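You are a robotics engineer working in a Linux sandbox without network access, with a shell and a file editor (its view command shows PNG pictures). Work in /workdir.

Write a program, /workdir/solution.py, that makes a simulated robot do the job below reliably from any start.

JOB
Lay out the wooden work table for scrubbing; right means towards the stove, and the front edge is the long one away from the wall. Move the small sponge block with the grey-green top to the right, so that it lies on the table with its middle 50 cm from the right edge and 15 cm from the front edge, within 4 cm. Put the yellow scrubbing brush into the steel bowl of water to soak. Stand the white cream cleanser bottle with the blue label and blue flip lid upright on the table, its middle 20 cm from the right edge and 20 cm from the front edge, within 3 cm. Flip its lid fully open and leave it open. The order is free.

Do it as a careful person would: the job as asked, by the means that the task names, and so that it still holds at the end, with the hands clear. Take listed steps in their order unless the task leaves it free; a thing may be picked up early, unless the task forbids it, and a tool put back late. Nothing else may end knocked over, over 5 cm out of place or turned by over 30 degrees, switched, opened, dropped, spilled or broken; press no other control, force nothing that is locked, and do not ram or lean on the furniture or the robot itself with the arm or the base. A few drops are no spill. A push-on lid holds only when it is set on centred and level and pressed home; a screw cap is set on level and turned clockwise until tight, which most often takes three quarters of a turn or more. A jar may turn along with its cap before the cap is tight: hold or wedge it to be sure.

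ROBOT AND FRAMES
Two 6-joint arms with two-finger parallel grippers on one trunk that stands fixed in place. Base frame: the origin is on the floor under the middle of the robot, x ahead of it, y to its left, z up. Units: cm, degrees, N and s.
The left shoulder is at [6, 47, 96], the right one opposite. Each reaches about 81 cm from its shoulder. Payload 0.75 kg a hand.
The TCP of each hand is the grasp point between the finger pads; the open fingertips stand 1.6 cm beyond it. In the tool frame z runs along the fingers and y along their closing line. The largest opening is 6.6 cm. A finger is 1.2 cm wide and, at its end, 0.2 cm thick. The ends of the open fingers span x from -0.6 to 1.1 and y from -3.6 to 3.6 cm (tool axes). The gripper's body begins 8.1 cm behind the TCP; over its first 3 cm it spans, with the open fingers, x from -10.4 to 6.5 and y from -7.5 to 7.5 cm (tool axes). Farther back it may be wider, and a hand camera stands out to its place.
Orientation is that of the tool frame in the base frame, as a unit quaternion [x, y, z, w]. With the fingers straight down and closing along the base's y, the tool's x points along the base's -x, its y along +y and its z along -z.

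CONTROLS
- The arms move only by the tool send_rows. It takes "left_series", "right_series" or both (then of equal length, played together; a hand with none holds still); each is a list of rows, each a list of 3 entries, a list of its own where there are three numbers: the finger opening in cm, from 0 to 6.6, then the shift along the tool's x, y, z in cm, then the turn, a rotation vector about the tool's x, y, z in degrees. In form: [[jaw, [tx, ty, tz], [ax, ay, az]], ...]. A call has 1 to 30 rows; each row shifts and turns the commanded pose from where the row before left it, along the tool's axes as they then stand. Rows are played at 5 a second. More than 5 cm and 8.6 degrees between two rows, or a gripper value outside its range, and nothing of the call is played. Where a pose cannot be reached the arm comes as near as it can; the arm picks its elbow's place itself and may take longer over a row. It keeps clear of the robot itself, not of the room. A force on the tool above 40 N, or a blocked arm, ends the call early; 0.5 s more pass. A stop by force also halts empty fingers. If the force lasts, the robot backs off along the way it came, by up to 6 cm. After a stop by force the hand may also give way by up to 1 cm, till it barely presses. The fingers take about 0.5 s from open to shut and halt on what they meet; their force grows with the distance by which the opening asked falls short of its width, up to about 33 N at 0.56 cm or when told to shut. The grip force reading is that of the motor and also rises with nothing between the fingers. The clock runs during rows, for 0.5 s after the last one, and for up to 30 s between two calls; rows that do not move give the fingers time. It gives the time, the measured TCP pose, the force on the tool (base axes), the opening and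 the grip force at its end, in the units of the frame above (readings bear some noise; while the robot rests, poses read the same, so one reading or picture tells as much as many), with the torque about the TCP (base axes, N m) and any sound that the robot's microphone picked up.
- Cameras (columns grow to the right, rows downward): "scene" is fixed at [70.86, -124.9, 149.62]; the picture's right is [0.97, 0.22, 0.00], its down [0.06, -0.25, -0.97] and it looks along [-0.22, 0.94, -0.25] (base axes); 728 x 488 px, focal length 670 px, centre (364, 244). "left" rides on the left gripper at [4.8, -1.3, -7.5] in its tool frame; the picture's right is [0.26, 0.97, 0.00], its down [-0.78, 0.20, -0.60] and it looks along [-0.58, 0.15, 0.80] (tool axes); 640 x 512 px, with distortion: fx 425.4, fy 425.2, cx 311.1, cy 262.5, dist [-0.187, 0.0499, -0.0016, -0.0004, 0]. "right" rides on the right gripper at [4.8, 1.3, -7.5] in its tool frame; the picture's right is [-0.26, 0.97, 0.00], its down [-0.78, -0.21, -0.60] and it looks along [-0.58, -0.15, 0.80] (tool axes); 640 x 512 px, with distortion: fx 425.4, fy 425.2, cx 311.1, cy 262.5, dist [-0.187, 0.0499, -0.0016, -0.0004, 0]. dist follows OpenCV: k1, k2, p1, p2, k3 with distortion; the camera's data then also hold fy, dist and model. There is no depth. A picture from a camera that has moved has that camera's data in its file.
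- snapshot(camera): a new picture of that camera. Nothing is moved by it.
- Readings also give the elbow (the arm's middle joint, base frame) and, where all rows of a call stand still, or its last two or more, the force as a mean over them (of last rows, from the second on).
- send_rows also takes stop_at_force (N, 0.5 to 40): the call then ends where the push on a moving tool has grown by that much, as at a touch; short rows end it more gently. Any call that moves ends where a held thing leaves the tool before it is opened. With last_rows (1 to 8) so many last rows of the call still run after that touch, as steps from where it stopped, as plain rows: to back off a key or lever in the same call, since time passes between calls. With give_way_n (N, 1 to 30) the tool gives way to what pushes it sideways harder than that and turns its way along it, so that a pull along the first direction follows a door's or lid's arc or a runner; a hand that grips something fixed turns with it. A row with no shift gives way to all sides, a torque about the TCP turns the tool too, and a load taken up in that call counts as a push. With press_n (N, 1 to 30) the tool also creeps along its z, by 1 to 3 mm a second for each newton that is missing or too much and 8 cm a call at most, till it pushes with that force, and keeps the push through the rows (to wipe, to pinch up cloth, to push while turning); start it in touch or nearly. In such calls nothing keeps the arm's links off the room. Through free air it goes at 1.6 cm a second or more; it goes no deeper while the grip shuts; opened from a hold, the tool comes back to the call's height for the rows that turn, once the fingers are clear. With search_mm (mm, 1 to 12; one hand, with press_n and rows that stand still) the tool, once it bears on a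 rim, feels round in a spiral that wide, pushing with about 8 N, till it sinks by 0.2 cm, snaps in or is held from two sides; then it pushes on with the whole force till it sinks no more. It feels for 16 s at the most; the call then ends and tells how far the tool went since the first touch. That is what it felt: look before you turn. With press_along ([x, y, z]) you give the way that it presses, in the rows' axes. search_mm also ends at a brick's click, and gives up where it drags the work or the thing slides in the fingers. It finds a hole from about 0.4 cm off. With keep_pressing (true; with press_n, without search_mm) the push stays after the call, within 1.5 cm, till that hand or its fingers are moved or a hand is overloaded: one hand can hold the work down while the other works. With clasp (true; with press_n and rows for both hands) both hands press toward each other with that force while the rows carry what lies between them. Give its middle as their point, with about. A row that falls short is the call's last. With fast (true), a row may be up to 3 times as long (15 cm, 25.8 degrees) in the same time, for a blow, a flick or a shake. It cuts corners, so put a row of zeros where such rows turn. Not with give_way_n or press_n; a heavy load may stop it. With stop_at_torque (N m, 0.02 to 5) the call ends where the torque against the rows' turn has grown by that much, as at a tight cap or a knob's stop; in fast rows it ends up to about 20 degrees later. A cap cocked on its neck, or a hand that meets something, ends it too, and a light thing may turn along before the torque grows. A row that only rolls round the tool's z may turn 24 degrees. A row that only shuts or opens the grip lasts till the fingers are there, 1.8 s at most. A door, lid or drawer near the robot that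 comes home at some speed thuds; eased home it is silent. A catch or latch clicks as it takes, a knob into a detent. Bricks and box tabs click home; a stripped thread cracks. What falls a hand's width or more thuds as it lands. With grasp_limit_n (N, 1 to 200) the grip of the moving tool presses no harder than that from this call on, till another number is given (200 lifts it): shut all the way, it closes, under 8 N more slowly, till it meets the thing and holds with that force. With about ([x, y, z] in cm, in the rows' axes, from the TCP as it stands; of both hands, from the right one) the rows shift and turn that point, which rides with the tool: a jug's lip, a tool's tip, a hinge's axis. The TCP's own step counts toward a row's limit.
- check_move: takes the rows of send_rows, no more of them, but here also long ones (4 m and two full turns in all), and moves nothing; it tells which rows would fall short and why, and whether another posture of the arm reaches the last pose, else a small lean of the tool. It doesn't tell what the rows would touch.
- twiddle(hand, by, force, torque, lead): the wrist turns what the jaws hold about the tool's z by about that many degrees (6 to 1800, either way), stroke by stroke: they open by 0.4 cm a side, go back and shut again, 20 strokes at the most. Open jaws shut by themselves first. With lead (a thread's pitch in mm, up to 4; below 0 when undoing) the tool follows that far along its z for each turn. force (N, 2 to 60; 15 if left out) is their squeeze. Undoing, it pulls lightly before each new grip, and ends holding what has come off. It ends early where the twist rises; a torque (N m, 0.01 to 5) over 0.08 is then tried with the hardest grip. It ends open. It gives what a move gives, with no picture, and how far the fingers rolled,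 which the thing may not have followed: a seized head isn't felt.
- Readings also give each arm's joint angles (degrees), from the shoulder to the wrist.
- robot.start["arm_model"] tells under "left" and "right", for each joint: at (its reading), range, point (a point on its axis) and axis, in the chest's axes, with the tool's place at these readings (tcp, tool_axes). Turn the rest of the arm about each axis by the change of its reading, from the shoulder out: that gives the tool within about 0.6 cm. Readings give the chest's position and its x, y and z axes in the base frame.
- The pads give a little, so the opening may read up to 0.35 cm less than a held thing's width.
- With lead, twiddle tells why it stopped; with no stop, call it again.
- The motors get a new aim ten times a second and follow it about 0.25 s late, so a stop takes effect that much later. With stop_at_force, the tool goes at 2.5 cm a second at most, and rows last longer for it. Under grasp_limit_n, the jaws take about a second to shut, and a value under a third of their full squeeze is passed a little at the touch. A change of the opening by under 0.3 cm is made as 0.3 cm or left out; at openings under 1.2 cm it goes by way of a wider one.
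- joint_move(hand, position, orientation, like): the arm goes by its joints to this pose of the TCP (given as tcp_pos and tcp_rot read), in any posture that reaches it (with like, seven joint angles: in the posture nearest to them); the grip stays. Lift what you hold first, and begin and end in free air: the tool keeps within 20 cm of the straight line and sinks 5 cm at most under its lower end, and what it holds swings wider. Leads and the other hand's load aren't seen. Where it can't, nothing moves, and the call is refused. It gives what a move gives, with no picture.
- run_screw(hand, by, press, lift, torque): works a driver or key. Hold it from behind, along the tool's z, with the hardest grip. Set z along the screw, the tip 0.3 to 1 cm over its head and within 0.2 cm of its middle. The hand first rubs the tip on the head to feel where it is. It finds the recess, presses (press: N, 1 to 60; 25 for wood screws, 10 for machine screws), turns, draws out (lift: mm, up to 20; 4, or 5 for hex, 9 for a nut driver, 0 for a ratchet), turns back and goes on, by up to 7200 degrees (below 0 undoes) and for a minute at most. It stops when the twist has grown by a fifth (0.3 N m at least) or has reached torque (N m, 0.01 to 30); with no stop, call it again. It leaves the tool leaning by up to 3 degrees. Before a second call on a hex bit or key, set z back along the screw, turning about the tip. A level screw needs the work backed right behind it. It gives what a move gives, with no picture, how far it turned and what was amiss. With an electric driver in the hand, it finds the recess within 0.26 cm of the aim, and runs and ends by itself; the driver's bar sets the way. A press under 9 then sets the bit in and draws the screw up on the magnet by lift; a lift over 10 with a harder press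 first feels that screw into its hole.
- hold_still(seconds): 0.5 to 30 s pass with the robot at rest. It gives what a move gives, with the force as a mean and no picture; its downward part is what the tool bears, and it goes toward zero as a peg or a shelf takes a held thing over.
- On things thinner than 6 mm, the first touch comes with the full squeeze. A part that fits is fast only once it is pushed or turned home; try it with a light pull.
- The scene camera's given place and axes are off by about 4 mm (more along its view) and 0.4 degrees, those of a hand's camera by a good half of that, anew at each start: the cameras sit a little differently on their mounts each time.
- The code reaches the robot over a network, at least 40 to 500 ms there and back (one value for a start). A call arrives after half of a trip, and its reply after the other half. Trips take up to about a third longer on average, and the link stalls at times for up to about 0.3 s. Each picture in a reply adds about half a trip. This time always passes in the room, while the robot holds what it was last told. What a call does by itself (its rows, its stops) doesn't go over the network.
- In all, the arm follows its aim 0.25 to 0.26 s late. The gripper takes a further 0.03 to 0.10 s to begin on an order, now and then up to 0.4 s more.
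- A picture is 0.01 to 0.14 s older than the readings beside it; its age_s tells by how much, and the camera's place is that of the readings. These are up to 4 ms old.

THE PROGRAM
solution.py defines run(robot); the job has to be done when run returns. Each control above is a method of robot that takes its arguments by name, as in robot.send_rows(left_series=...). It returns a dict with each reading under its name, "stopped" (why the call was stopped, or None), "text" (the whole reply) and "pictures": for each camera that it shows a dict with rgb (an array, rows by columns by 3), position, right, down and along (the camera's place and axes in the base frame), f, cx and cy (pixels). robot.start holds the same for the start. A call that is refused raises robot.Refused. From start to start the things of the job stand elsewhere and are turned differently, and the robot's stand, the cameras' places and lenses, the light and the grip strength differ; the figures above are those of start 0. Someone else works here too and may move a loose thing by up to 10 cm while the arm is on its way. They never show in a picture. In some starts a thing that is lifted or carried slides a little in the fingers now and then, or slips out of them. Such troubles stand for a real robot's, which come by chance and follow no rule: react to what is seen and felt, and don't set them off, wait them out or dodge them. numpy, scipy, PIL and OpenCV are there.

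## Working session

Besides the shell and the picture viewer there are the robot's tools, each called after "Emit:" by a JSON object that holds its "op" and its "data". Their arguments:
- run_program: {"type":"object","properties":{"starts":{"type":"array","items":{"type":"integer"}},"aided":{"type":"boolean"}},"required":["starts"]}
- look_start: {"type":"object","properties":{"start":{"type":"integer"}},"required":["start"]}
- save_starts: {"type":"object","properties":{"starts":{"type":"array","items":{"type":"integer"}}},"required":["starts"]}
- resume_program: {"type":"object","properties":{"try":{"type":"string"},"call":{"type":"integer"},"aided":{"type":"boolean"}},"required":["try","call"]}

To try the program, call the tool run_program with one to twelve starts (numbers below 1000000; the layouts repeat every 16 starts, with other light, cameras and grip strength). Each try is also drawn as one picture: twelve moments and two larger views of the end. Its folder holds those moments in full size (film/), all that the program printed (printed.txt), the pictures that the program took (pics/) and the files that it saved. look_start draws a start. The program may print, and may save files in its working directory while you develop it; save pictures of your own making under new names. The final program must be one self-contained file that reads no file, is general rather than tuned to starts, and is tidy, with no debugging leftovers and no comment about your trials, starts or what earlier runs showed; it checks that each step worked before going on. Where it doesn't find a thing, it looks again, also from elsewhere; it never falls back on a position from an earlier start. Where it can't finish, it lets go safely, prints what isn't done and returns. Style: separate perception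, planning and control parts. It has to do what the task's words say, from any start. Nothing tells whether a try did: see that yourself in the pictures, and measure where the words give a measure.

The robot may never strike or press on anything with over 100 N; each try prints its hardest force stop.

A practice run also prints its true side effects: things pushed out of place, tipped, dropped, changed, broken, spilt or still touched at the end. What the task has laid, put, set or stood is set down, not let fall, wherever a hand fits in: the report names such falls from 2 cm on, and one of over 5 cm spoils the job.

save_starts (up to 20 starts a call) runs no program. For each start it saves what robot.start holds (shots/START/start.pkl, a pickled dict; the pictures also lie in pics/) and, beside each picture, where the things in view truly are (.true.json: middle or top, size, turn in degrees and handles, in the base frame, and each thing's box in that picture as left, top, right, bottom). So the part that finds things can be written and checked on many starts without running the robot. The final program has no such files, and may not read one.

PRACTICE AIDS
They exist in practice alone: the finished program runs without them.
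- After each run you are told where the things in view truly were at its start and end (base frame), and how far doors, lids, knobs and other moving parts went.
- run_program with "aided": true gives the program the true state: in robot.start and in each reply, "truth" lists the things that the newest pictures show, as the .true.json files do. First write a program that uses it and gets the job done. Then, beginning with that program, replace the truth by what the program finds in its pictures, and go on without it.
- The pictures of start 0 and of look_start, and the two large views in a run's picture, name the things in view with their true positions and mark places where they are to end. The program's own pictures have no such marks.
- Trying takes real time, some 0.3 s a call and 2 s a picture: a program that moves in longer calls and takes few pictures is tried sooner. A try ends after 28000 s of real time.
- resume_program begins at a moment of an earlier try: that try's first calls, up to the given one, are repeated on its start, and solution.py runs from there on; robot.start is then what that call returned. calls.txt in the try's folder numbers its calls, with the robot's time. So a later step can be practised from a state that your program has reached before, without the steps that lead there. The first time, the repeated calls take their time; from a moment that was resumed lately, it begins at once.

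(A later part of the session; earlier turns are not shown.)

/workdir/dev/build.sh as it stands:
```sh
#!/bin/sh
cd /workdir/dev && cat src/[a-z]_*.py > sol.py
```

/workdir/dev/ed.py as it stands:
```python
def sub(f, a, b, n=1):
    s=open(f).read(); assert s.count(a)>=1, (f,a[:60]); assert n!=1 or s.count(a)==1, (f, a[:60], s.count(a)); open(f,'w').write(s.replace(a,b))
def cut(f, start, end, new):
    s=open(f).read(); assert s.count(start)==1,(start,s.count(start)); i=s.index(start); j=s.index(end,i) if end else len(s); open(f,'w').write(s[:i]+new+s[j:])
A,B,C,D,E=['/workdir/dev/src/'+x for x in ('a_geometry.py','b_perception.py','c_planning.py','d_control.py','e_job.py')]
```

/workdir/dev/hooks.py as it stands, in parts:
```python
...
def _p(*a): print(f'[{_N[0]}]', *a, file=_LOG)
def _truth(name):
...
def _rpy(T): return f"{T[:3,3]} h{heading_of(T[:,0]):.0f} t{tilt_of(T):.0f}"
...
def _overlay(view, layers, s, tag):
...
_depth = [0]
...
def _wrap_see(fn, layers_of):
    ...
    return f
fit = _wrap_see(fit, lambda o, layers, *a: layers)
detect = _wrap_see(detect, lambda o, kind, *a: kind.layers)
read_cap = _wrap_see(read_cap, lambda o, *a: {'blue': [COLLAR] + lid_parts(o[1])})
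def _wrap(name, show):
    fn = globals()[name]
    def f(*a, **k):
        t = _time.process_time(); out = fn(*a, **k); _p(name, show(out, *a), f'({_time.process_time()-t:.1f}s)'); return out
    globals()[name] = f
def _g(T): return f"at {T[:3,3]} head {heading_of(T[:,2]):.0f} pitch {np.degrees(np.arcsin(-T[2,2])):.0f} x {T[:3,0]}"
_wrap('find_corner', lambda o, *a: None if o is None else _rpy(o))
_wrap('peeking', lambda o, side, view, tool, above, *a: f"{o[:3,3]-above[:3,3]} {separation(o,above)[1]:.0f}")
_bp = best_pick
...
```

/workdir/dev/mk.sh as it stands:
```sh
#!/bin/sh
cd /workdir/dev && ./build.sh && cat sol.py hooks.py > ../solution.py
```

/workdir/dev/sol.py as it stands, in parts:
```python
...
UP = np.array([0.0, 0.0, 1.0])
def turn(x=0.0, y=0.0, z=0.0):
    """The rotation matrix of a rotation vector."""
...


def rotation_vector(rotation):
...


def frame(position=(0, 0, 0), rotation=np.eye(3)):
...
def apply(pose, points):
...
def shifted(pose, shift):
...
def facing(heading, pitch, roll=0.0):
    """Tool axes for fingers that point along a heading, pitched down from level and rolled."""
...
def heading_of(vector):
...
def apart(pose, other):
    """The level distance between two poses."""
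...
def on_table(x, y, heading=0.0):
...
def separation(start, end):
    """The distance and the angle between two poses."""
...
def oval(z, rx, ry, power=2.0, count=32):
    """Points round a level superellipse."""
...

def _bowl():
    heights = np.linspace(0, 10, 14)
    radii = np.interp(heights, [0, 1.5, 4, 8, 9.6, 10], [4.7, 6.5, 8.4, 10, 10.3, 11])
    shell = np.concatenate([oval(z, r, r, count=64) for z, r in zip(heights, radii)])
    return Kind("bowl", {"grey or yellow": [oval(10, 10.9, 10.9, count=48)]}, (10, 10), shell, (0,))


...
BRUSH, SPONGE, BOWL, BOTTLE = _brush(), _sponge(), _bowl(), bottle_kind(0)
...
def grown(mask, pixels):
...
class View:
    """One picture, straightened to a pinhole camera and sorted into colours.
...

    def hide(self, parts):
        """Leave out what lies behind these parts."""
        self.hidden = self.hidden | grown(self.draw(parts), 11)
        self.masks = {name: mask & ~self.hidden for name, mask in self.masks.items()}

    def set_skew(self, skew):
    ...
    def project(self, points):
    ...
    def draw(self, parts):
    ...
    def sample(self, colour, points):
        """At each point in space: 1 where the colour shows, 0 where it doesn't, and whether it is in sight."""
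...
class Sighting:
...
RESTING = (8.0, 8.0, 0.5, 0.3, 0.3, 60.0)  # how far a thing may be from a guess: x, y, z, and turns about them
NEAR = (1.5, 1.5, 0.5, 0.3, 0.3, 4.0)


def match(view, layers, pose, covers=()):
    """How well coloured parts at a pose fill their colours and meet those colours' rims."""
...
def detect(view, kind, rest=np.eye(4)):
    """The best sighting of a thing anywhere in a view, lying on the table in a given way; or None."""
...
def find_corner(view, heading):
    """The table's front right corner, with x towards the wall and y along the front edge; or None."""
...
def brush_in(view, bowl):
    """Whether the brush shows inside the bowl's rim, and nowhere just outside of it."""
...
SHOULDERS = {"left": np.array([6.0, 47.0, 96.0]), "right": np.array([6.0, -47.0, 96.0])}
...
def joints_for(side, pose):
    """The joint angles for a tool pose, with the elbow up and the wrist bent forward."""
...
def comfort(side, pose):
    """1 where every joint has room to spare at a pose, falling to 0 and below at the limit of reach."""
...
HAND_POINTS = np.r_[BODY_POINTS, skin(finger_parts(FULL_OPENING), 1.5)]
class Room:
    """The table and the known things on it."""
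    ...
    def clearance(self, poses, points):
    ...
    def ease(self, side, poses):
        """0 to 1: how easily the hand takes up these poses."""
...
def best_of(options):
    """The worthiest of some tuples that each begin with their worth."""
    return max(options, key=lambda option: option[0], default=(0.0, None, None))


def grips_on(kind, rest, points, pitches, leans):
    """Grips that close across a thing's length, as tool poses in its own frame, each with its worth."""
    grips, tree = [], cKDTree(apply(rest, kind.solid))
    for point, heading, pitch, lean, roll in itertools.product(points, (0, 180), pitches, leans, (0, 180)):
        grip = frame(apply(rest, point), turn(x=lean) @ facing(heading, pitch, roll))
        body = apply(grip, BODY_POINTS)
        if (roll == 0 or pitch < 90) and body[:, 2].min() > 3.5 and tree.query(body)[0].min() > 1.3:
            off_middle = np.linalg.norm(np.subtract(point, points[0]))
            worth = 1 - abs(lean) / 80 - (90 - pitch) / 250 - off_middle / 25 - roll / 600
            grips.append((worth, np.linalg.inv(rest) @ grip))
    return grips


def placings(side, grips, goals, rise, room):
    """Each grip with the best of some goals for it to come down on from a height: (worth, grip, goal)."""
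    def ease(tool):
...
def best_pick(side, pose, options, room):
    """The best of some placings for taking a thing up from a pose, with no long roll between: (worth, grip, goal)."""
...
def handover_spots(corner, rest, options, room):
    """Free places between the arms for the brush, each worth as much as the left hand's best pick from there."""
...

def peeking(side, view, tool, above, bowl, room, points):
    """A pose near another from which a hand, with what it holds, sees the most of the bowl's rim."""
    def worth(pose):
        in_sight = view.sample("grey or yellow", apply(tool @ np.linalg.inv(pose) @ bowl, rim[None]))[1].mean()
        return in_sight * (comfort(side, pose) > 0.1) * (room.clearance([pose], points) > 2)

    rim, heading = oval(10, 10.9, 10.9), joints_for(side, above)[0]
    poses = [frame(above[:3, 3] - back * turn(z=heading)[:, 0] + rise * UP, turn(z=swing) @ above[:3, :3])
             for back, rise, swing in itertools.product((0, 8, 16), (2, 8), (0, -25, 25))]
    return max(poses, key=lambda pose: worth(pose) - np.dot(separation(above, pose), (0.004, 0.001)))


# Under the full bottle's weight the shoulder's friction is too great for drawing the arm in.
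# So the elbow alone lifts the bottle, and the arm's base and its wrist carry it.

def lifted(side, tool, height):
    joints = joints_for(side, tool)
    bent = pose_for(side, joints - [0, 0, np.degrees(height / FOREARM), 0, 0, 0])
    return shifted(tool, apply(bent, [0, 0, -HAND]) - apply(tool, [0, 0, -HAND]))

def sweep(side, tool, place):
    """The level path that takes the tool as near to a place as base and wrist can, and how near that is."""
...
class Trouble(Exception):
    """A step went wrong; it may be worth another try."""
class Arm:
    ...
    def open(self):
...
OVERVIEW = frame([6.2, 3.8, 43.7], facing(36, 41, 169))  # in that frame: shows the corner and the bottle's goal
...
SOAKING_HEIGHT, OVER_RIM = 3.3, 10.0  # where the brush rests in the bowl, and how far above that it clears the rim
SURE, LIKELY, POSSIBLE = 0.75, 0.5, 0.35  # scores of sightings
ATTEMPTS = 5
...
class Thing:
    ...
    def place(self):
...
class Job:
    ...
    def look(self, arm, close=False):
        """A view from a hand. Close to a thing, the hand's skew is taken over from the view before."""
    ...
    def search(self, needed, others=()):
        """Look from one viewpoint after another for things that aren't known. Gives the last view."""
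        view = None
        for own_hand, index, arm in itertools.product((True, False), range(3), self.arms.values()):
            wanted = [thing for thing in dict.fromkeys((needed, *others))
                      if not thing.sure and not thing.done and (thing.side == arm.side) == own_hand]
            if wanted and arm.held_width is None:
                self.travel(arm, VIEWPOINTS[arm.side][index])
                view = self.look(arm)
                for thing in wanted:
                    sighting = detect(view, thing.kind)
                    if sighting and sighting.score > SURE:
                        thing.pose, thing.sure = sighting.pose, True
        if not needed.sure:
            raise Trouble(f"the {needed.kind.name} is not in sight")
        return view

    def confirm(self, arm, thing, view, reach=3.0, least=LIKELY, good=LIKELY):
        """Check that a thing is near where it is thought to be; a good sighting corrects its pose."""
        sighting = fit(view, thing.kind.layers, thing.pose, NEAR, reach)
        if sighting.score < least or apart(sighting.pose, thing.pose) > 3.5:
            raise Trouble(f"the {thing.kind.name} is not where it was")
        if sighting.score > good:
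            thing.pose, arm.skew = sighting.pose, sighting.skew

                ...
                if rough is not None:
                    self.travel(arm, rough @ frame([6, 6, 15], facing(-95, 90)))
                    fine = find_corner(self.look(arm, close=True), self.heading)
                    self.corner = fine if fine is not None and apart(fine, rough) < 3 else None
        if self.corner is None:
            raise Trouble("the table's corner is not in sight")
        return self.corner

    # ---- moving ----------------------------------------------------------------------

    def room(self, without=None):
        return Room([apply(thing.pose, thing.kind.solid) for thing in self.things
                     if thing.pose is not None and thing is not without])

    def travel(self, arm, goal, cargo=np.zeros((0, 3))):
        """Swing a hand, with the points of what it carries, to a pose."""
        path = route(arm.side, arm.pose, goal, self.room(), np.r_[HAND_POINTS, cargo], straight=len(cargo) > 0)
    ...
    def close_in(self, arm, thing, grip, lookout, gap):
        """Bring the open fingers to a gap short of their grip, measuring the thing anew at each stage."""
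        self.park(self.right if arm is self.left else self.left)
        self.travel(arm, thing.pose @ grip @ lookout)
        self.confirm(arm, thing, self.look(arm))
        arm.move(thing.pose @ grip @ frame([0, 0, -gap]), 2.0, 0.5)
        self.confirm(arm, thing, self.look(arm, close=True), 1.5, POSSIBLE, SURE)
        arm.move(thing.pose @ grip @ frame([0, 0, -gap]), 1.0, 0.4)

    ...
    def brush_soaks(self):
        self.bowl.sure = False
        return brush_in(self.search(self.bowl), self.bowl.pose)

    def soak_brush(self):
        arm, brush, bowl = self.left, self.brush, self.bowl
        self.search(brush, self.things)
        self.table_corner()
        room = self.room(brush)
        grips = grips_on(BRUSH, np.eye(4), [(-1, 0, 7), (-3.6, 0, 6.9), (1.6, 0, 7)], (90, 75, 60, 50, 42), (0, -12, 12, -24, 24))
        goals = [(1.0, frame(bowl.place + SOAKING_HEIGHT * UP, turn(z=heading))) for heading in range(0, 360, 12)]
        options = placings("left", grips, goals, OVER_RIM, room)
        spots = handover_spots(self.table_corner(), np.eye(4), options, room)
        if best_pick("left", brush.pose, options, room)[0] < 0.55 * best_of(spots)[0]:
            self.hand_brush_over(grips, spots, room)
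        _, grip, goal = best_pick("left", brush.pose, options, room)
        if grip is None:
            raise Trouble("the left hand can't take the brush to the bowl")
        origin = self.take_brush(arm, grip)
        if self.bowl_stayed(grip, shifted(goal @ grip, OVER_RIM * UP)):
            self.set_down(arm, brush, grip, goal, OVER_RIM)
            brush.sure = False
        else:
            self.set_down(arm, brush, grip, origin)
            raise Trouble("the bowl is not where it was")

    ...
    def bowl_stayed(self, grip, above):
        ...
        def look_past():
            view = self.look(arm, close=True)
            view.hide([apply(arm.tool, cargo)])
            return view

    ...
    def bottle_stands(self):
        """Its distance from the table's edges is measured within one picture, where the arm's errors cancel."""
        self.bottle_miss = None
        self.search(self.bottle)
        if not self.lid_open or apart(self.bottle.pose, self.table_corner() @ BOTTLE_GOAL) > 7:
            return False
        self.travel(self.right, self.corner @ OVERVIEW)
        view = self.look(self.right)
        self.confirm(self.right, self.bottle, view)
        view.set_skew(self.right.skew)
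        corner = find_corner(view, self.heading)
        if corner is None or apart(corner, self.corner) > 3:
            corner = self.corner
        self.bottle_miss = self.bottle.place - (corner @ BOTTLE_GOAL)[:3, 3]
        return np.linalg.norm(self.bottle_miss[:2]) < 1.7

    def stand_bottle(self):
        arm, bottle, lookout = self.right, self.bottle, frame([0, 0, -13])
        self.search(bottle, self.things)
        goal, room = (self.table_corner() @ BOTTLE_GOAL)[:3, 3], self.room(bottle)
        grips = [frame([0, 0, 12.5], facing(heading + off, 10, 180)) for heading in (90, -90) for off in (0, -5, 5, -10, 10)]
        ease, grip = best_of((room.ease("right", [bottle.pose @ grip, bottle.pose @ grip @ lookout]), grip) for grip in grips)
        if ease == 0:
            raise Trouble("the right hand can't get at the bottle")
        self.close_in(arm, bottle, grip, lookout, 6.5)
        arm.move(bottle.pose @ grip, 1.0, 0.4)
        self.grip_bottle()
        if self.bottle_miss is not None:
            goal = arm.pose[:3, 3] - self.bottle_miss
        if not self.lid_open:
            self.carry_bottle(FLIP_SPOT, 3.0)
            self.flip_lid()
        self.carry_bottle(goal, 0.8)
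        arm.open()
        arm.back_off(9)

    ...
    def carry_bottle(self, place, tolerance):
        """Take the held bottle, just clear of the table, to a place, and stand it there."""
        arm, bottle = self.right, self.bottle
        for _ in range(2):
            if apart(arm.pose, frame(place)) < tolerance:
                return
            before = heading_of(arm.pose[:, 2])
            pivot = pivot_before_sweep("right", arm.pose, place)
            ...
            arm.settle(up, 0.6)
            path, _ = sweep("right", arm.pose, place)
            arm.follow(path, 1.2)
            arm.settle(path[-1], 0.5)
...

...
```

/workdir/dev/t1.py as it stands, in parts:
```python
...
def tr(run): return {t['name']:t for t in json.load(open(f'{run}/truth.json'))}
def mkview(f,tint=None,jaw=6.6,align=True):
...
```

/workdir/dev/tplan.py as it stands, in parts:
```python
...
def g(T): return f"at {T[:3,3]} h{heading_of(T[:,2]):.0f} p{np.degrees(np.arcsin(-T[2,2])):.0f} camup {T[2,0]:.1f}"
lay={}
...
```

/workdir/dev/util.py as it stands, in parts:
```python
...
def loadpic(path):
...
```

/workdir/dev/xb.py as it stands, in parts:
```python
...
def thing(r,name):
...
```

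View /workdir/pics/a.png

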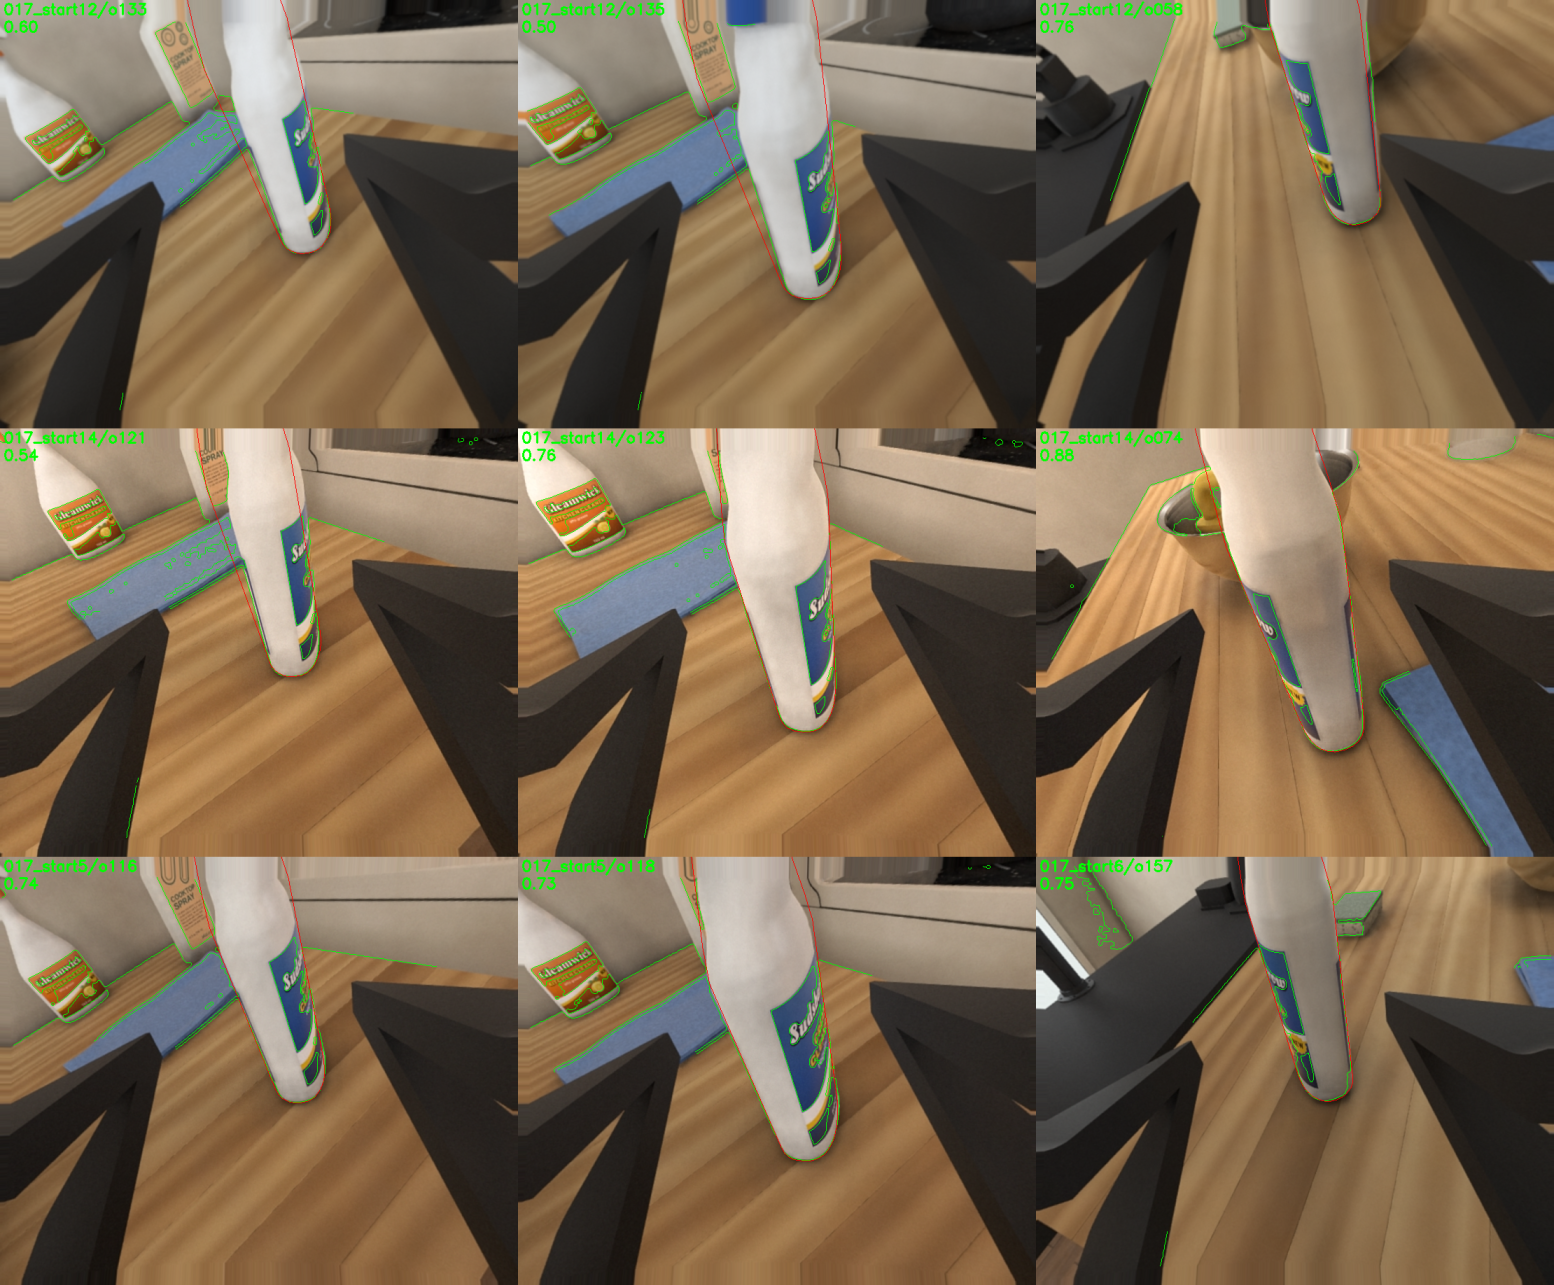

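```bash
cd /workdir/dev; python3 - <<'EOF'
from ed import *
sub(C,'''    """The worthiest of some tuples that each begin with their worth."""
    return max(options, key=lambda option: option[0], default=(0.0, None, None))''','''    """The worthiest of some options, each (worth, grip, goal). One without worth is no option."""
    return max((option for option in options if option[0] > 0), key=lambda option: option[0], default=(0.0, None, None))''')
cut(C,'''        if (roll == 0 or pitch < 90)''','''    return grips
''','''        gap = tree.query(body)[0].min()
        if (roll == 0 or pitch < 90) and body[:, 2].min() > 3.5 and gap > 1.5:
            off_middle = np.linalg.norm(np.subtract(point, points[0]))
            worth = 1 - abs(lean) / 80 - (90 - pitch) / 250 - off_middle / 40 - roll / 600 - max(4 - gap, 0) / 6
            grips.append((worth, np.linalg.inv(rest) @ grip))
''')
cut(C,'def peeking(','# Under the full','''def peeking(side, view, tool, above, bowl, room, points):
    """A pose near another from which a hand sees much of the bowl's rim, past all that hides its view now."""
    def worth(pose):
        in_sight = view.sample("table", apply(tool @ np.linalg.inv(pose) @ bowl, RIM[None]))[1].mean()
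        feasible = comfort(side, pose) > 0.15 and room.clearance([pose], points) > 2
        return feasible * (1 + min(in_sight, 0.6) - np.dot(separation(above, pose), (0.003, 0.001)))

    outward = turn(z=joints_for(side, above)[0])[:, 0]
    return max((frame(above[:3, 3] - back * outward + rise * UP, turn(z=swing) @ above[:3, :3])
                for back, rise, swing in itertools.product((0, 6, 12, 18), (2, 7, 12), range(-60, 61, 15))), key=worth)


def over_bowl(bowl):
    """A pose from which the left hand's camera has the whole bowl in view."""
    heading = heading_of(bowl[:3, 3] - SHOULDERS["left"])
    return on_table(*bowl[:2, 3], heading) @ frame([-17, 0, 36], facing(0, 35, -165))


''')
sub(A,'''def _bowl():''','''RIM = oval(10, 10.9, 10.9, count=48)


def _bowl():''')
sub(A,'[oval(10, 10.9, 10.9, count=48)]}','[RIM]}')
EOF
./build.sh
cat > tpeek.py <<'EOF'
from tplan import *
from util import loadpic
base=loadpic('/workdir/start0/pics/000_left.png')
Rt=np.array([[0.256,0.967,0],[-0.776,0.205,-0.596],[-0.577,0.152,0.802]])
def fake(tool,jaw):
    p=dict(base); ax=Rt@tool[:3,:3].T; p['right'],p['down'],p['along']=ax; p['position']=apply(tool,[4.78,-1.22,-7.55])
    return View(p,None,tool,jaw)
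for s,(brush,bottle,bowl,sponge,corner) in lay.items():
    room=Room([apply(bottle,BOTTLE.solid),apply(bowl,BOWL.solid),apply(sponge,SPONGE.solid)])
    grips = grips_on(BRUSH, np.eye(4), [(-1, 0, 7), (-3.6, 0, 6.9), (1.6, 0, 7)], (90, 75, 60, 50, 42), (0, -12, 12, -24, 24))
    goals = [(1.0, frame(bowl[:3,3] + SOAKING_HEIGHT * UP, turn(z=h))) for h in range(0, 360, 12)]
    options = placings("left", grips, goals, OVER_RIM, room)
    w,grip,goal=best_pick('left',brush,options,room)
    spots=handover_spots(corner,np.eye(4),options,room); rel=''
    if w<0.55*best_of(spots)[0]:
        w,gr,spot=best_pick('right',brush,placings('right',grips,spots,2.8,room),room); brush=spot; rel=f'relay {w:.2f} gp {gr[:3,3]}'
        w,grip,goal=best_pick('left',brush,options,room)
    tool=brush@grip; v=fake(tool,2.3); cargo=apply(np.linalg.inv(grip),BRUSH.solid); v.hide([apply(tool,cargo)])
    above=shifted(goal@grip,OVER_RIM*UP)
    pk=peeking('left',v,tool,above,bowl,room,np.r_[HAND_POINTS,cargo])
    sight=v.sample("table", apply(tool @ np.linalg.inv(pk) @ bowl, RIM[None]))[1].mean()
    ob=over_bowl(bowl); v=fake(ob,6.6)
    print(s,rel,f'left {w:.2f} gp {grip[:3,3]} {g(goal@grip)} clear {room.clearance([goal@grip],HAND_POINTS):.1f} | peek {(pk-above)[:3,3]} {heading_of(pk[:,2])-heading_of(above[:,2]):.0f} sight {sight:.2f} | over {comfort("left",ob):.2f} {v.sample("table",apply(bowl,RIM[None]))[1].mean():.2f} {v.project(apply(bowl,[0,0,10]))}')
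EOF
python3 tpeek.py
```

```text
0  left 0.38 gp [-3.6  0.   6.9] at [ 64.5  26.7 100.2] h-12 p50 camup -0.6 clear 1.9 | peek [-11.2   4.3   2. ] -15 sight 0.46 | over 0.58 1.00 [361.  220.3]
1 relay 0.79 gp [-1.  0.  7.] left 0.79 gp [-3.6  0.   6.9] at [ 56.7  30.5 100.2] h-24 p60 camup -0.5 clear 2.6 | peek [-5.7  1.7  2. ] -15 sight 0.42 | over 0.58 1.00 [361.  220.3]
2  left 0.51 gp [-1.  0.  7.] at [ 59.8  21.4 100.3] h-22 p49 camup -0.6 clear 2.6 | peek [-16.1   8.    2. ] -30 sight 0.30 | over 0.58 1.00 [361.  220.3]
3 relay 0.19 gp [-1.  0.  7.] left 0.26 gp [-3.6  0.   6.9] at [ 66.5  20.7 100.2] h-12 p42 camup 0.7 clear 2.4 | peek [-16.1   8.1   7. ] 30 sight 0.50 | over 0.58 1.00 [361.  220.3]
4 relay 0.37 gp [-1.  0.  7.] left 0.42 gp [-3.6  0.   6.9] at [ 62.5  24.7 100.2] h-12 p50 camup -0.6 clear 1.9 | peek [-16.4   7.3   2. ] 15 sight 0.44 | over 0.58 1.00 [361.  220.3]
5 relay 0.80 gp [-1.  0.  7.] left 0.88 gp [-1.  0.  7.] at [ 52.3  24.7 100.3] h-48 p60 camup -0.5 clear 3.2 | peek [-5.6  2.1  2. ] 0 sight 0.35 | over 0.58 1.00 [361.  220.3]
6 relay 0.26 gp [-1.  0.  7.] left 0.28 gp [-3.6  0.   6.9] at [ 66.5  21.7 100.2] h-12 p42 camup 0.7 clear 2.4 | peek [-16.2   7.8   7. ] 30 sight 0.49 | over 0.58 1.00 [361.  220.3]
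7 relay 0.81 gp [-1.  0.  7.] left 0.81 gp [-3.6  0.   6.9] at [ 53.4  30.  100.2] h0 p60 camup -0.5 clear 2.7 | peek [-5.5  2.5  2. ] -30 sight 0.42 | over 0.58 1.00 [361.  220.3]
8 relay 0.77 gp [-1.  0.  7.] left 0.77 gp [-3.6  0.   6.9] at [ 53.7  21.5 100.2] h-24 p60 camup -0.5 clear 2.6 | peek [-15.7   8.8  12. ] -45 sight 0.48 | over 0.58 1.00 [361.  220.3]
9 relay 0.72 gp [-1.  0.  7.] left 0.72 gp [-3.6  0.   6.9] at [ 58.7  29.5 100.2] h-24 p60 camup -0.5 clear 2.6 | peek [-5.7  1.8  2. ] 0 sight 0.40 | over 0.58 1.00 [361.  220.3]
10 relay 0.30 gp [-1.  0.  7.] left 0.32 gp [-3.6  0.   6.9] at [ 65.1  21.1 100.2] h-36 p42 camup 0.7 clear 2.4 | peek [-16.9   6.2   2. ] 45 sight 0.48 | over 0.58 1.00 [361.  220.3]
11  left 0.58 gp [-1.  0.  7.] at [ 53.   18.8 100.3] h-32 p58 camup -0.5 clear 3.0 | peek [-5.2  3.1  2. ] -15 sight 0.34 | over 0.58 1.00 [361.  220.3]
12 relay 0.39 gp [1.6 0.  7. ] left 0.48 gp [-3.6  0.   6.9] at [ 57.7  17.5 100.2] h-24 p60 camup -0.5 clear 2.6 | peek [-5.1  3.1  2. ] -15 sight 0.41 | over 0.58 1.00 [361.  220.3]
13 relay 0.44 gp [-1.  0.  7.] left 0.44 gp [-3.6  0.   6.9] at [ 61.7  24.5 100.2] h-24 p50 camup -0.6 clear 1.9 | peek [-5.6  2.2  2. ] -15 sight 0.40 | over 0.58 1.00 [361.  220.3]
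14  left 0.88 gp [-1.  0.  7.] at [ 52.2  22.6 100.3] h-36 p60 camup -0.5 clear 3.2 | peek [-5.4  2.6  2. ] -15 sight 0.39 | over 0.58 1.00 [361.  220.3]
15 relay 0.36 gp [-1.  0.  7.] left 0.39 gp [-3.6  0.   6.9] at [ 62.7  22.5 100.2] h-24 p50 camup -0.6 clear 1.9 | peek [-11.    4.7   2. ] -15 sight 0.42 | over 0.58 1.00 [361.  220.3]
```

```bash
cd /workdir/dev; cat > tb.py <<'EOF'
from t1 import *
import re
res=[]
for s in (0,1,2,3,5,6,9,10,11,12,14,15):
    run=f'../runs/004_start{s}'; T=tr(run)
    for cam in ('left','right'):
        for f in sorted(glob.glob(f'{run}/pics/*_{cam}.png')):
            v=mkview(f); d=detect(v,BOWL)
            if d is not None: res.append((d.score,np.linalg.norm(d.pose[:2,3]-T['steel mixing bowl']['centre'][:2]),cam,f))
print(len(res)); print('wrong:',[(round(a,2),round(b,1),c) for a,b,c,f in sorted(res,key=lambda r:-r[0]) if b>2.5][:25])
print('right:',sorted(round(a,2) for a,b,c,f in res if b<=2.5))
EOF
time python3 tb.py
```

```text
116
wrong: [(0.95, np.float64(2.6), 'right'), (0.86, np.float64(2.6), 'right'), (0.8, np.float64(4.2), 'right'), (0.75, np.float64(2.9), 'right'), (0.72, np.float64(2.9), 'right'), (0.72, np.float64(2.8), 'right'), (0.71, np.float64(3.2), 'right'), (0.61, np.float64(44.8), 'left'), (0.59, np.float64(44.3), 'right'), (0.56, np.float64(33.8), 'right'), (0.55, np.float64(36.0), 'left'), (0.5, np.float64(35.7), 'left'), (0.5, np.float64(73.5), 'right'), (0.49, np.float64(35.0), 'left'), (0.48, np.float64(35.0), 'left'), (0.48, np.float64(69.2), 'right'), (0.46, np.float64(75.0), 'right'), (0.45, np.float64(72.8), 'right'), (0.44, np.float64(42.3), 'left'), (0.44, np.float64(84.4), 'right'), (0.43, np.float64(79.8), 'right'), (0.43, np.float64(11.4), 'right'), (0.43, np.float64(73.3), 'right'), (0.41, np.float64(30.2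), 'left'), (0.41, np.float64(43.9), 'left')]
right: [0.53, 0.56, 0.6, 0.64, 0.64, 0.66, 0.71, 0.78, 0.8, 0.85, 0.86, 0.9, 0.91, 0.92, 0.97, 0.98, 0.98, 0.98, 0.98, 0.98, 0.98, 0.98, 0.99, 0.99, 0.99, 0.99, 0.99, 0.99, 0.99, 0.99, 0.99, 0.99, 0.99, 0.99, 0.99, 0.99, 0.99, 0.99, 0.99, 0.99, 0.99, 0.99, 0.99, 0.99, 0.99, 0.99, 1.0]
real	0m56.285s
user	0m56.048s
sys	0m0.684s
```

```bash
cd /workdir/dev; python3 - <<'EOF'
from ed import *
sub(E,'SURE, LIKELY, POSSIBLE = 0.75, 0.5, 0.35','SURE, LIKELY, POSSIBLE = 0.7, 0.5, 0.25')
cut(E,'    def confirm(self','    # ---- moving','''    def confirm(self, arm, thing, view):
        """Measure a thing anew, near where it is thought to be."""
        across = turn(z=heading_of(view.axes[0]))[:, 0]
        sighting = max((fit(view, thing.kind.layers, shifted(thing.pose, aside * across), NEAR) for aside in (0, -3, 3)),
                       key=lambda sighting: sighting.score - apart(sighting.pose, thing.pose) / 40)
        if sighting.score < LIKELY or apart(sighting.pose, thing.pose) > 5:
            raise Trouble(f"the {thing.kind.name} is not where it was")
        thing.pose, arm.skew = sighting.pose, sighting.skew

    def refine(self, arm, thing):
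        """From close by only part of a thing shows: a fair match bears out its pose, and a good one corrects it."""
        sighting = fit(self.look(arm, close=True), thing.kind.layers, thing.pose, CLOSE, 1.5)
        if sighting.score < POSSIBLE or apart(sighting.pose, thing.pose) > 2.5:
            raise Trouble(f"the {thing.kind.name} has moved")
        if sighting.score > SURE:
            thing.pose, arm.skew = sighting.pose, sighting.skew

    def table_corner(self):
        """The table's front right corner: found, then measured from the pose that the bottle is checked from."""
        arm = self.right
        for x, y in ((38, -26), (44, -36), (36, -16)):
            if self.corner is None:
                self.travel(arm, frame([x, y, 119], facing(-95, 90)))
                rough = find_corner(self.look(arm), self.heading)
                if rough is not None:
                    self.travel(arm, rough @ OVERVIEW)
                    fine = find_corner(self.look(arm), self.heading)
                    self.corner = fine if fine is not None and apart(fine, rough) < 4 else None
        if self.corner is None:
            raise Trouble("the table's corner is not in sight")
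        return self.corner

''')
sub(B,'NEAR = (1.5, 1.5, 0.5, 0.3, 0.3, 4.0)\n','NEAR = (1.5, 1.5, 0.5, 0.3, 0.3, 4.0)\nCLOSE = (0.7, 0.7, 0.3, 0.3, 0.3, 2.0)\n')
sub(E,'''        self.travel(arm, thing.pose @ grip @ lookout)
''','''        thing.pose = on_table(*thing.place[:2], heading_of(thing.pose[:, 0]))
        self.travel(arm, thing.pose @ grip @ lookout)
''')
sub(E,'self.confirm(arm, thing, self.look(arm, close=True), 1.5, POSSIBLE, SURE)','self.refine(arm, thing)')
sub(E,'''        self.bowl.sure = False
        return brush_in(self.search(self.bowl), self.bowl.pose)
''','''        self.search(self.bowl, (self.sponge,))
        self.travel(self.left, over_bowl(self.bowl.pose))
        view = self.look(self.left)
        self.confirm(self.left, self.bowl, view)
        return brush_in(view, self.bowl.pose)
''')
sub(E,'''things that aren't known. Gives the last view."""
        view = None
''','''things that aren't known."""
''')
sub(E,'''is not in sight")
        return view
''','''is not in sight")
''')
sub(E,'''        self.search(brush, self.things)
        self.table_corner()
        room''','''        self.search(brush, self.things)
        if apart(brush.pose, bowl.pose) < 9:
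            raise Trouble("the brush is at the bowl, but doesn't show inside it")
        room''')
sub(E,'''            view.hide([apply(arm.tool, cargo)])
''','''            view.hide([apply(arm.tool, cargo)], "yellow")
''')
sub(B,'''    def hide(self, parts):
        """Leave out what lies behind these parts."""
        self.hidden = self.hidden | grown(self.draw(parts), 11)
''','''    def hide(self, parts, colour=None):
        """Leave out what lies behind these parts, or behind anything of a colour."""
        self.hidden = self.hidden | grown(self.draw(parts) | self.masks.get(colour, False), 11)
''')
sub(E,'''        arm, bottle, lookout = self.right, self.bottle, frame([0, 0, -13])''','''        arm, bottle, lookout = self.right, self.bottle, frame([10, 0, -13])''')
sub(E,'''        ease, grip = best_of((room.ease("right", [bottle.pose @ grip, bottle.pose @ grip @ lookout]), grip) for grip in grips)
        if ease == 0:''','''        _, grip, _ = best_of((room.ease("right", [bottle.pose @ grip, bottle.pose @ grip @ lookout]), grip, goal) for grip in grips)
        if grip is None:''')
sub(E,'np.linalg.norm(self.bottle_miss[:2]) < 1.7','np.linalg.norm(self.bottle_miss[:2]) < 2.1')
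sub(E,'''            path, _ = sweep("right", arm.pose, place)
''','''            risen = arm.pose[2, 3] - arm.grip_height + 0.4
            path = [lifted("right", pose, risen) for pose in sweep("right", lifted("right", arm.pose, -risen), place)[0]]
''')
h=open('hooks.py').read()
h=h.replace("fit = _wrap_see(fit, lambda o, layers, *a: layers)","""fit = _wrap_see(fit, lambda o, layers, *a: layers)
_confirm = Job.confirm
def _cf(s, arm, thing, view):
    _depth[0] += 1; before = thing.pose
    try: _confirm(s, arm, thing, view)
    finally:
        _depth[0] -= 1; old = view.skew
        if thing.pose is not before: view.set_skew(arm.skew)
        g = Sighting(thing.pose, match(view, thing.kind.layers, thing.pose), view.skew); view.set_skew(old); n = thing.kind.name
        _p('confirm', n, f'{g.score:.2f}', _rpy(g.pose), 'skew', rotation_vector(g.skew), _truth(n)); _overlay(view, thing.kind.layers, g, n)
Job.confirm = _cf""")
open('hooks.py','w').write(h)
EOF
./mk.sh
cat > tbg.py <<'EOF'
from tplan import *
import itertools
lookout=frame([10,0,-13])
def plan(pose,room):
    grips = [frame([0, 0, 12.5], facing(heading + off, 10, 180)) for heading in (90, -90) for off in (0, -5, 5, -10, 10)]
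    return best_of((room.ease("right", [pose @ grip, pose @ grip @ lookout]), grip, 0) for grip in grips)
for s,(brush,bottle,bowl,sponge,corner) in lay.items():
    room=Room([apply(bowl,BOWL.solid),apply(sponge,SPONGE.solid)])
    w,grip,_=plan(bottle,room)
    print(s,f'{w:.2f}',None if grip is None else (g(bottle@grip),joints_for('right',bottle@grip),joints_for('right',bottle@grip@lookout)), f'overview {comfort("right",corner@OVERVIEW):.2f}')
room=Room([])
print('ease by place and heading')
for h in (-90,-60,-45,-30,-15,0,15,30,45,60,75):
    print(h,' | '.join(' '.join(f'{plan(on_table(x,y,h),room)[0]:.1f}' for y in (-22,-15,-8,0,8)) for x in (38,44,50,56,62)))
EOF
python3 tbg.py
```

```text
0 1.00 ('at [ 54.   -2.  102.5] h80 p10 camup 1.0', array([29.9, 37.8, 71.7, 93.6, 49.2, 72.7]), array([19. , 19. , 79.3, 83.2, 60.1, 86.1])) overview 0.60
1 1.00 ('at [ 50.    1.  102.5] h85 p10 camup 1.0', array([33.9, 36.9, 73.5, 93.9, 50.2, 71.8]), array([22.8, 18.4, 80.2, 83.3, 61.3, 85.6])) overview 0.60
2 1.00 ('at [ 47.    0.  102.5] h90 p10 camup 1.0', array([33.7, 33.7, 79.2, 93.7, 55.2, 69. ]), array([21.6, 17. , 82.4, 83. , 67.3, 84. ])) overview 0.60
3 1.00 ('at [ 51.   -6.  102.5] h90 p10 camup 1.0', array([25.3, 34.7, 77.5, 89.9, 62.9, 70.2]), array([12.8, 21.1, 76.1, 81.4, 76.2, 85. ])) overview 0.95
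4 1.00 ('at [ 52.   -7.  102.5] h90 p10 camup 1.0', array([23.8, 35.6, 75.8, 88.9, 64.3, 71. ]), array([11.4, 22.7, 73.6, 81.1, 77.8, 85.7])) overview 0.95
5 1.00 ('at [ 50.   -2.  102.5] h90 p10 camup 1.0', array([29.9, 36.5, 74.1, 90.7, 58.6, 71.9]), array([17.9, 21.3, 75.8, 81.8, 71.2, 85.9])) overview 0.60
6 1.00 ('at [ 52.    2.  102.5] h80 p10 camup 1.0', array([34.8, 38.8, 70. , 94.8, 44.5, 73.3]), array([24.7, 18.3, 80.4, 83.9, 54.5, 86.4])) overview 0.94
7 1.00 ('at [ 52.   -1.  102.5] h85 p10 camup 1.0', array([30.8, 38.1, 71.2, 91.9, 53.1, 73.3]), array([19.5, 20.7, 76.7, 82.4, 64.7, 86.5])) overview 0.60
8 1.00 ('at [ 49.    0.  102.5] h90 p10 camup 1.0', array([32.4, 36.9, 73.4, 91.4, 56.3, 72.2]), array([20.7, 20.7, 76.7, 82.1, 68.4, 85.9])) overview 0.60
9 1.00 ('at [ 47.   -1.  102.5] h90 p10 camup 1.0', array([32.7, 32.7, 81. , 93.8, 56.2, 68.1]), array([20.4, 16.3, 83.4, 83. , 68.4, 83.5])) overview 0.60
10 1.00 ('at [ 56.   -4.  102.5] h80 p10 camup 1.0', array([26.9, 39.5, 68.7, 91.4, 52. , 74.7]), array([15.9, 21.7, 75.2, 82.2, 63.4, 87.3])) overview 0.95
11 1.00 ('at [ 49.    0.  102.5] h90 p10 camup 1.0', array([32.4, 36.9, 73.4, 91.4, 56.3, 72.2]), array([20.7, 20.7, 76.7, 82.1, 68.4, 85.9])) overview 0.60
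12 1.00 ('at [ 56.   -5.  102.5] h80 p10 camup 1.0', array([25.9, 38.6, 70.4, 91.7, 53. , 73.7]), array([14.7, 21.1, 76.1, 82.3, 64.5, 86.8])) overview 0.95
13 0.99 ('at [ 54.    0.  102.5] h80 p10 camup 1.0', array([31.8, 40. , 67.8, 92.7, 47.3, 75. ]), array([21.4, 20.4, 77.2, 82.9, 57.9, 87.3])) overview 0.60
14 1.00 ('at [ 54.   -1.  102.5] h80 p10 camup 1.0', array([30.8, 38.9, 69.8, 93.2, 48.3, 73.8]), array([20.2, 19.7, 78.3, 83.1, 59. , 86.7])) overview 0.60
15 1.00 ('at [ 52.   -3.  102.5] h90 p10 camup 1.0', array([27.8, 39.1, 69.4, 88.8, 60.6, 74.3]), array([16.1, 24.7, 70.4, 81.1, 73.3, 87.6])) overview 0.50
ease by place and heading
-90 0.9 1.0 1.0 1.0 0.9 | 1.0 1.0 1.0 1.0 0.9 | 1.0 1.0 1.0 1.0 0.7 | 1.0 1.0 1.0 0.9 0.0 | 1.0 1.0 1.0 0.7 0.0
-60 0.7 0.9 1.0 1.0 1.0 | 0.8 0.9 1.0 1.0 1.0 | 0.9 1.0 1.0 1.0 1.0 | 1.0 1.0 1.0 1.0 0.8 | 1.0 0.8 0.9 0.9 0.3
-45 0.7 0.8 0.9 1.0 1.0 | 0.9 0.9 0.9 1.0 1.0 | 1.0 1.0 1.0 0.9 0.9 | 1.0 1.0 1.0 0.8 0.7 | 1.0 1.0 1.0 0.8 0.3
-30 0.8 0.9 0.9 1.0 0.8 | 1.0 1.0 1.0 1.0 1.0 | 1.0 1.0 1.0 1.0 1.0 | 1.0 1.0 1.0 1.0 0.8 | 1.0 1.0 1.0 0.9 0.2
-15 0.9 1.0 1.0 1.0 1.0 | 1.0 1.0 1.0 1.0 1.0 | 1.0 1.0 1.0 1.0 1.0 | 1.0 1.0 1.0 1.0 0.8 | 1.0 1.0 1.0 0.8 0.0
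0 1.0 1.0 1.0 1.0 1.0 | 1.0 1.0 1.0 1.0 1.0 | 1.0 1.0 1.0 1.0 0.9 | 1.0 1.0 1.0 0.9 0.5 | 0.9 0.9 0.8 0.0 0.0
15 1.0 1.0 1.0 1.0 1.0 | 1.0 1.0 1.0 1.0 1.0 | 1.0 1.0 1.0 0.9 0.6 | 0.7 0.8 0.7 0.5 0.0 | 0.0 0.0 0.0 0.0 0.0
30 0.8 1.0 1.0 1.0 0.9 | 0.8 1.0 0.9 0.8 0.5 | 0.6 0.6 0.4 0.0 0.0 | 0.0 0.0 0.0 0.0 0.0 | 0.0 0.0 0.0 0.0 0.0
45 0.8 0.6 0.8 0.6 0.0 | 1.0 0.9 0.0 0.0 0.0 | 1.0 0.7 0.0 0.0 0.0 | 1.0 0.4 0.0 0.0 0.0 | 0.8 0.0 0.0 0.0 0.0
60 1.0 1.0 0.9 0.0 0.0 | 1.0 1.0 0.9 0.0 0.0 | 1.0 1.0 0.8 0.0 0.0 | 1.0 1.0 0.7 0.0 0.0 | 1.0 0.9 0.0 0.0 0.0
75 1.0 1.0 1.0 0.9 0.0 | 1.0 1.0 1.0 0.9 0.0 | 1.0 1.0 1.0 0.8 0.0 | 1.0 1.0 1.0 0.7 0.0 | 1.0 1.0 0.9 0.0 0.0
```

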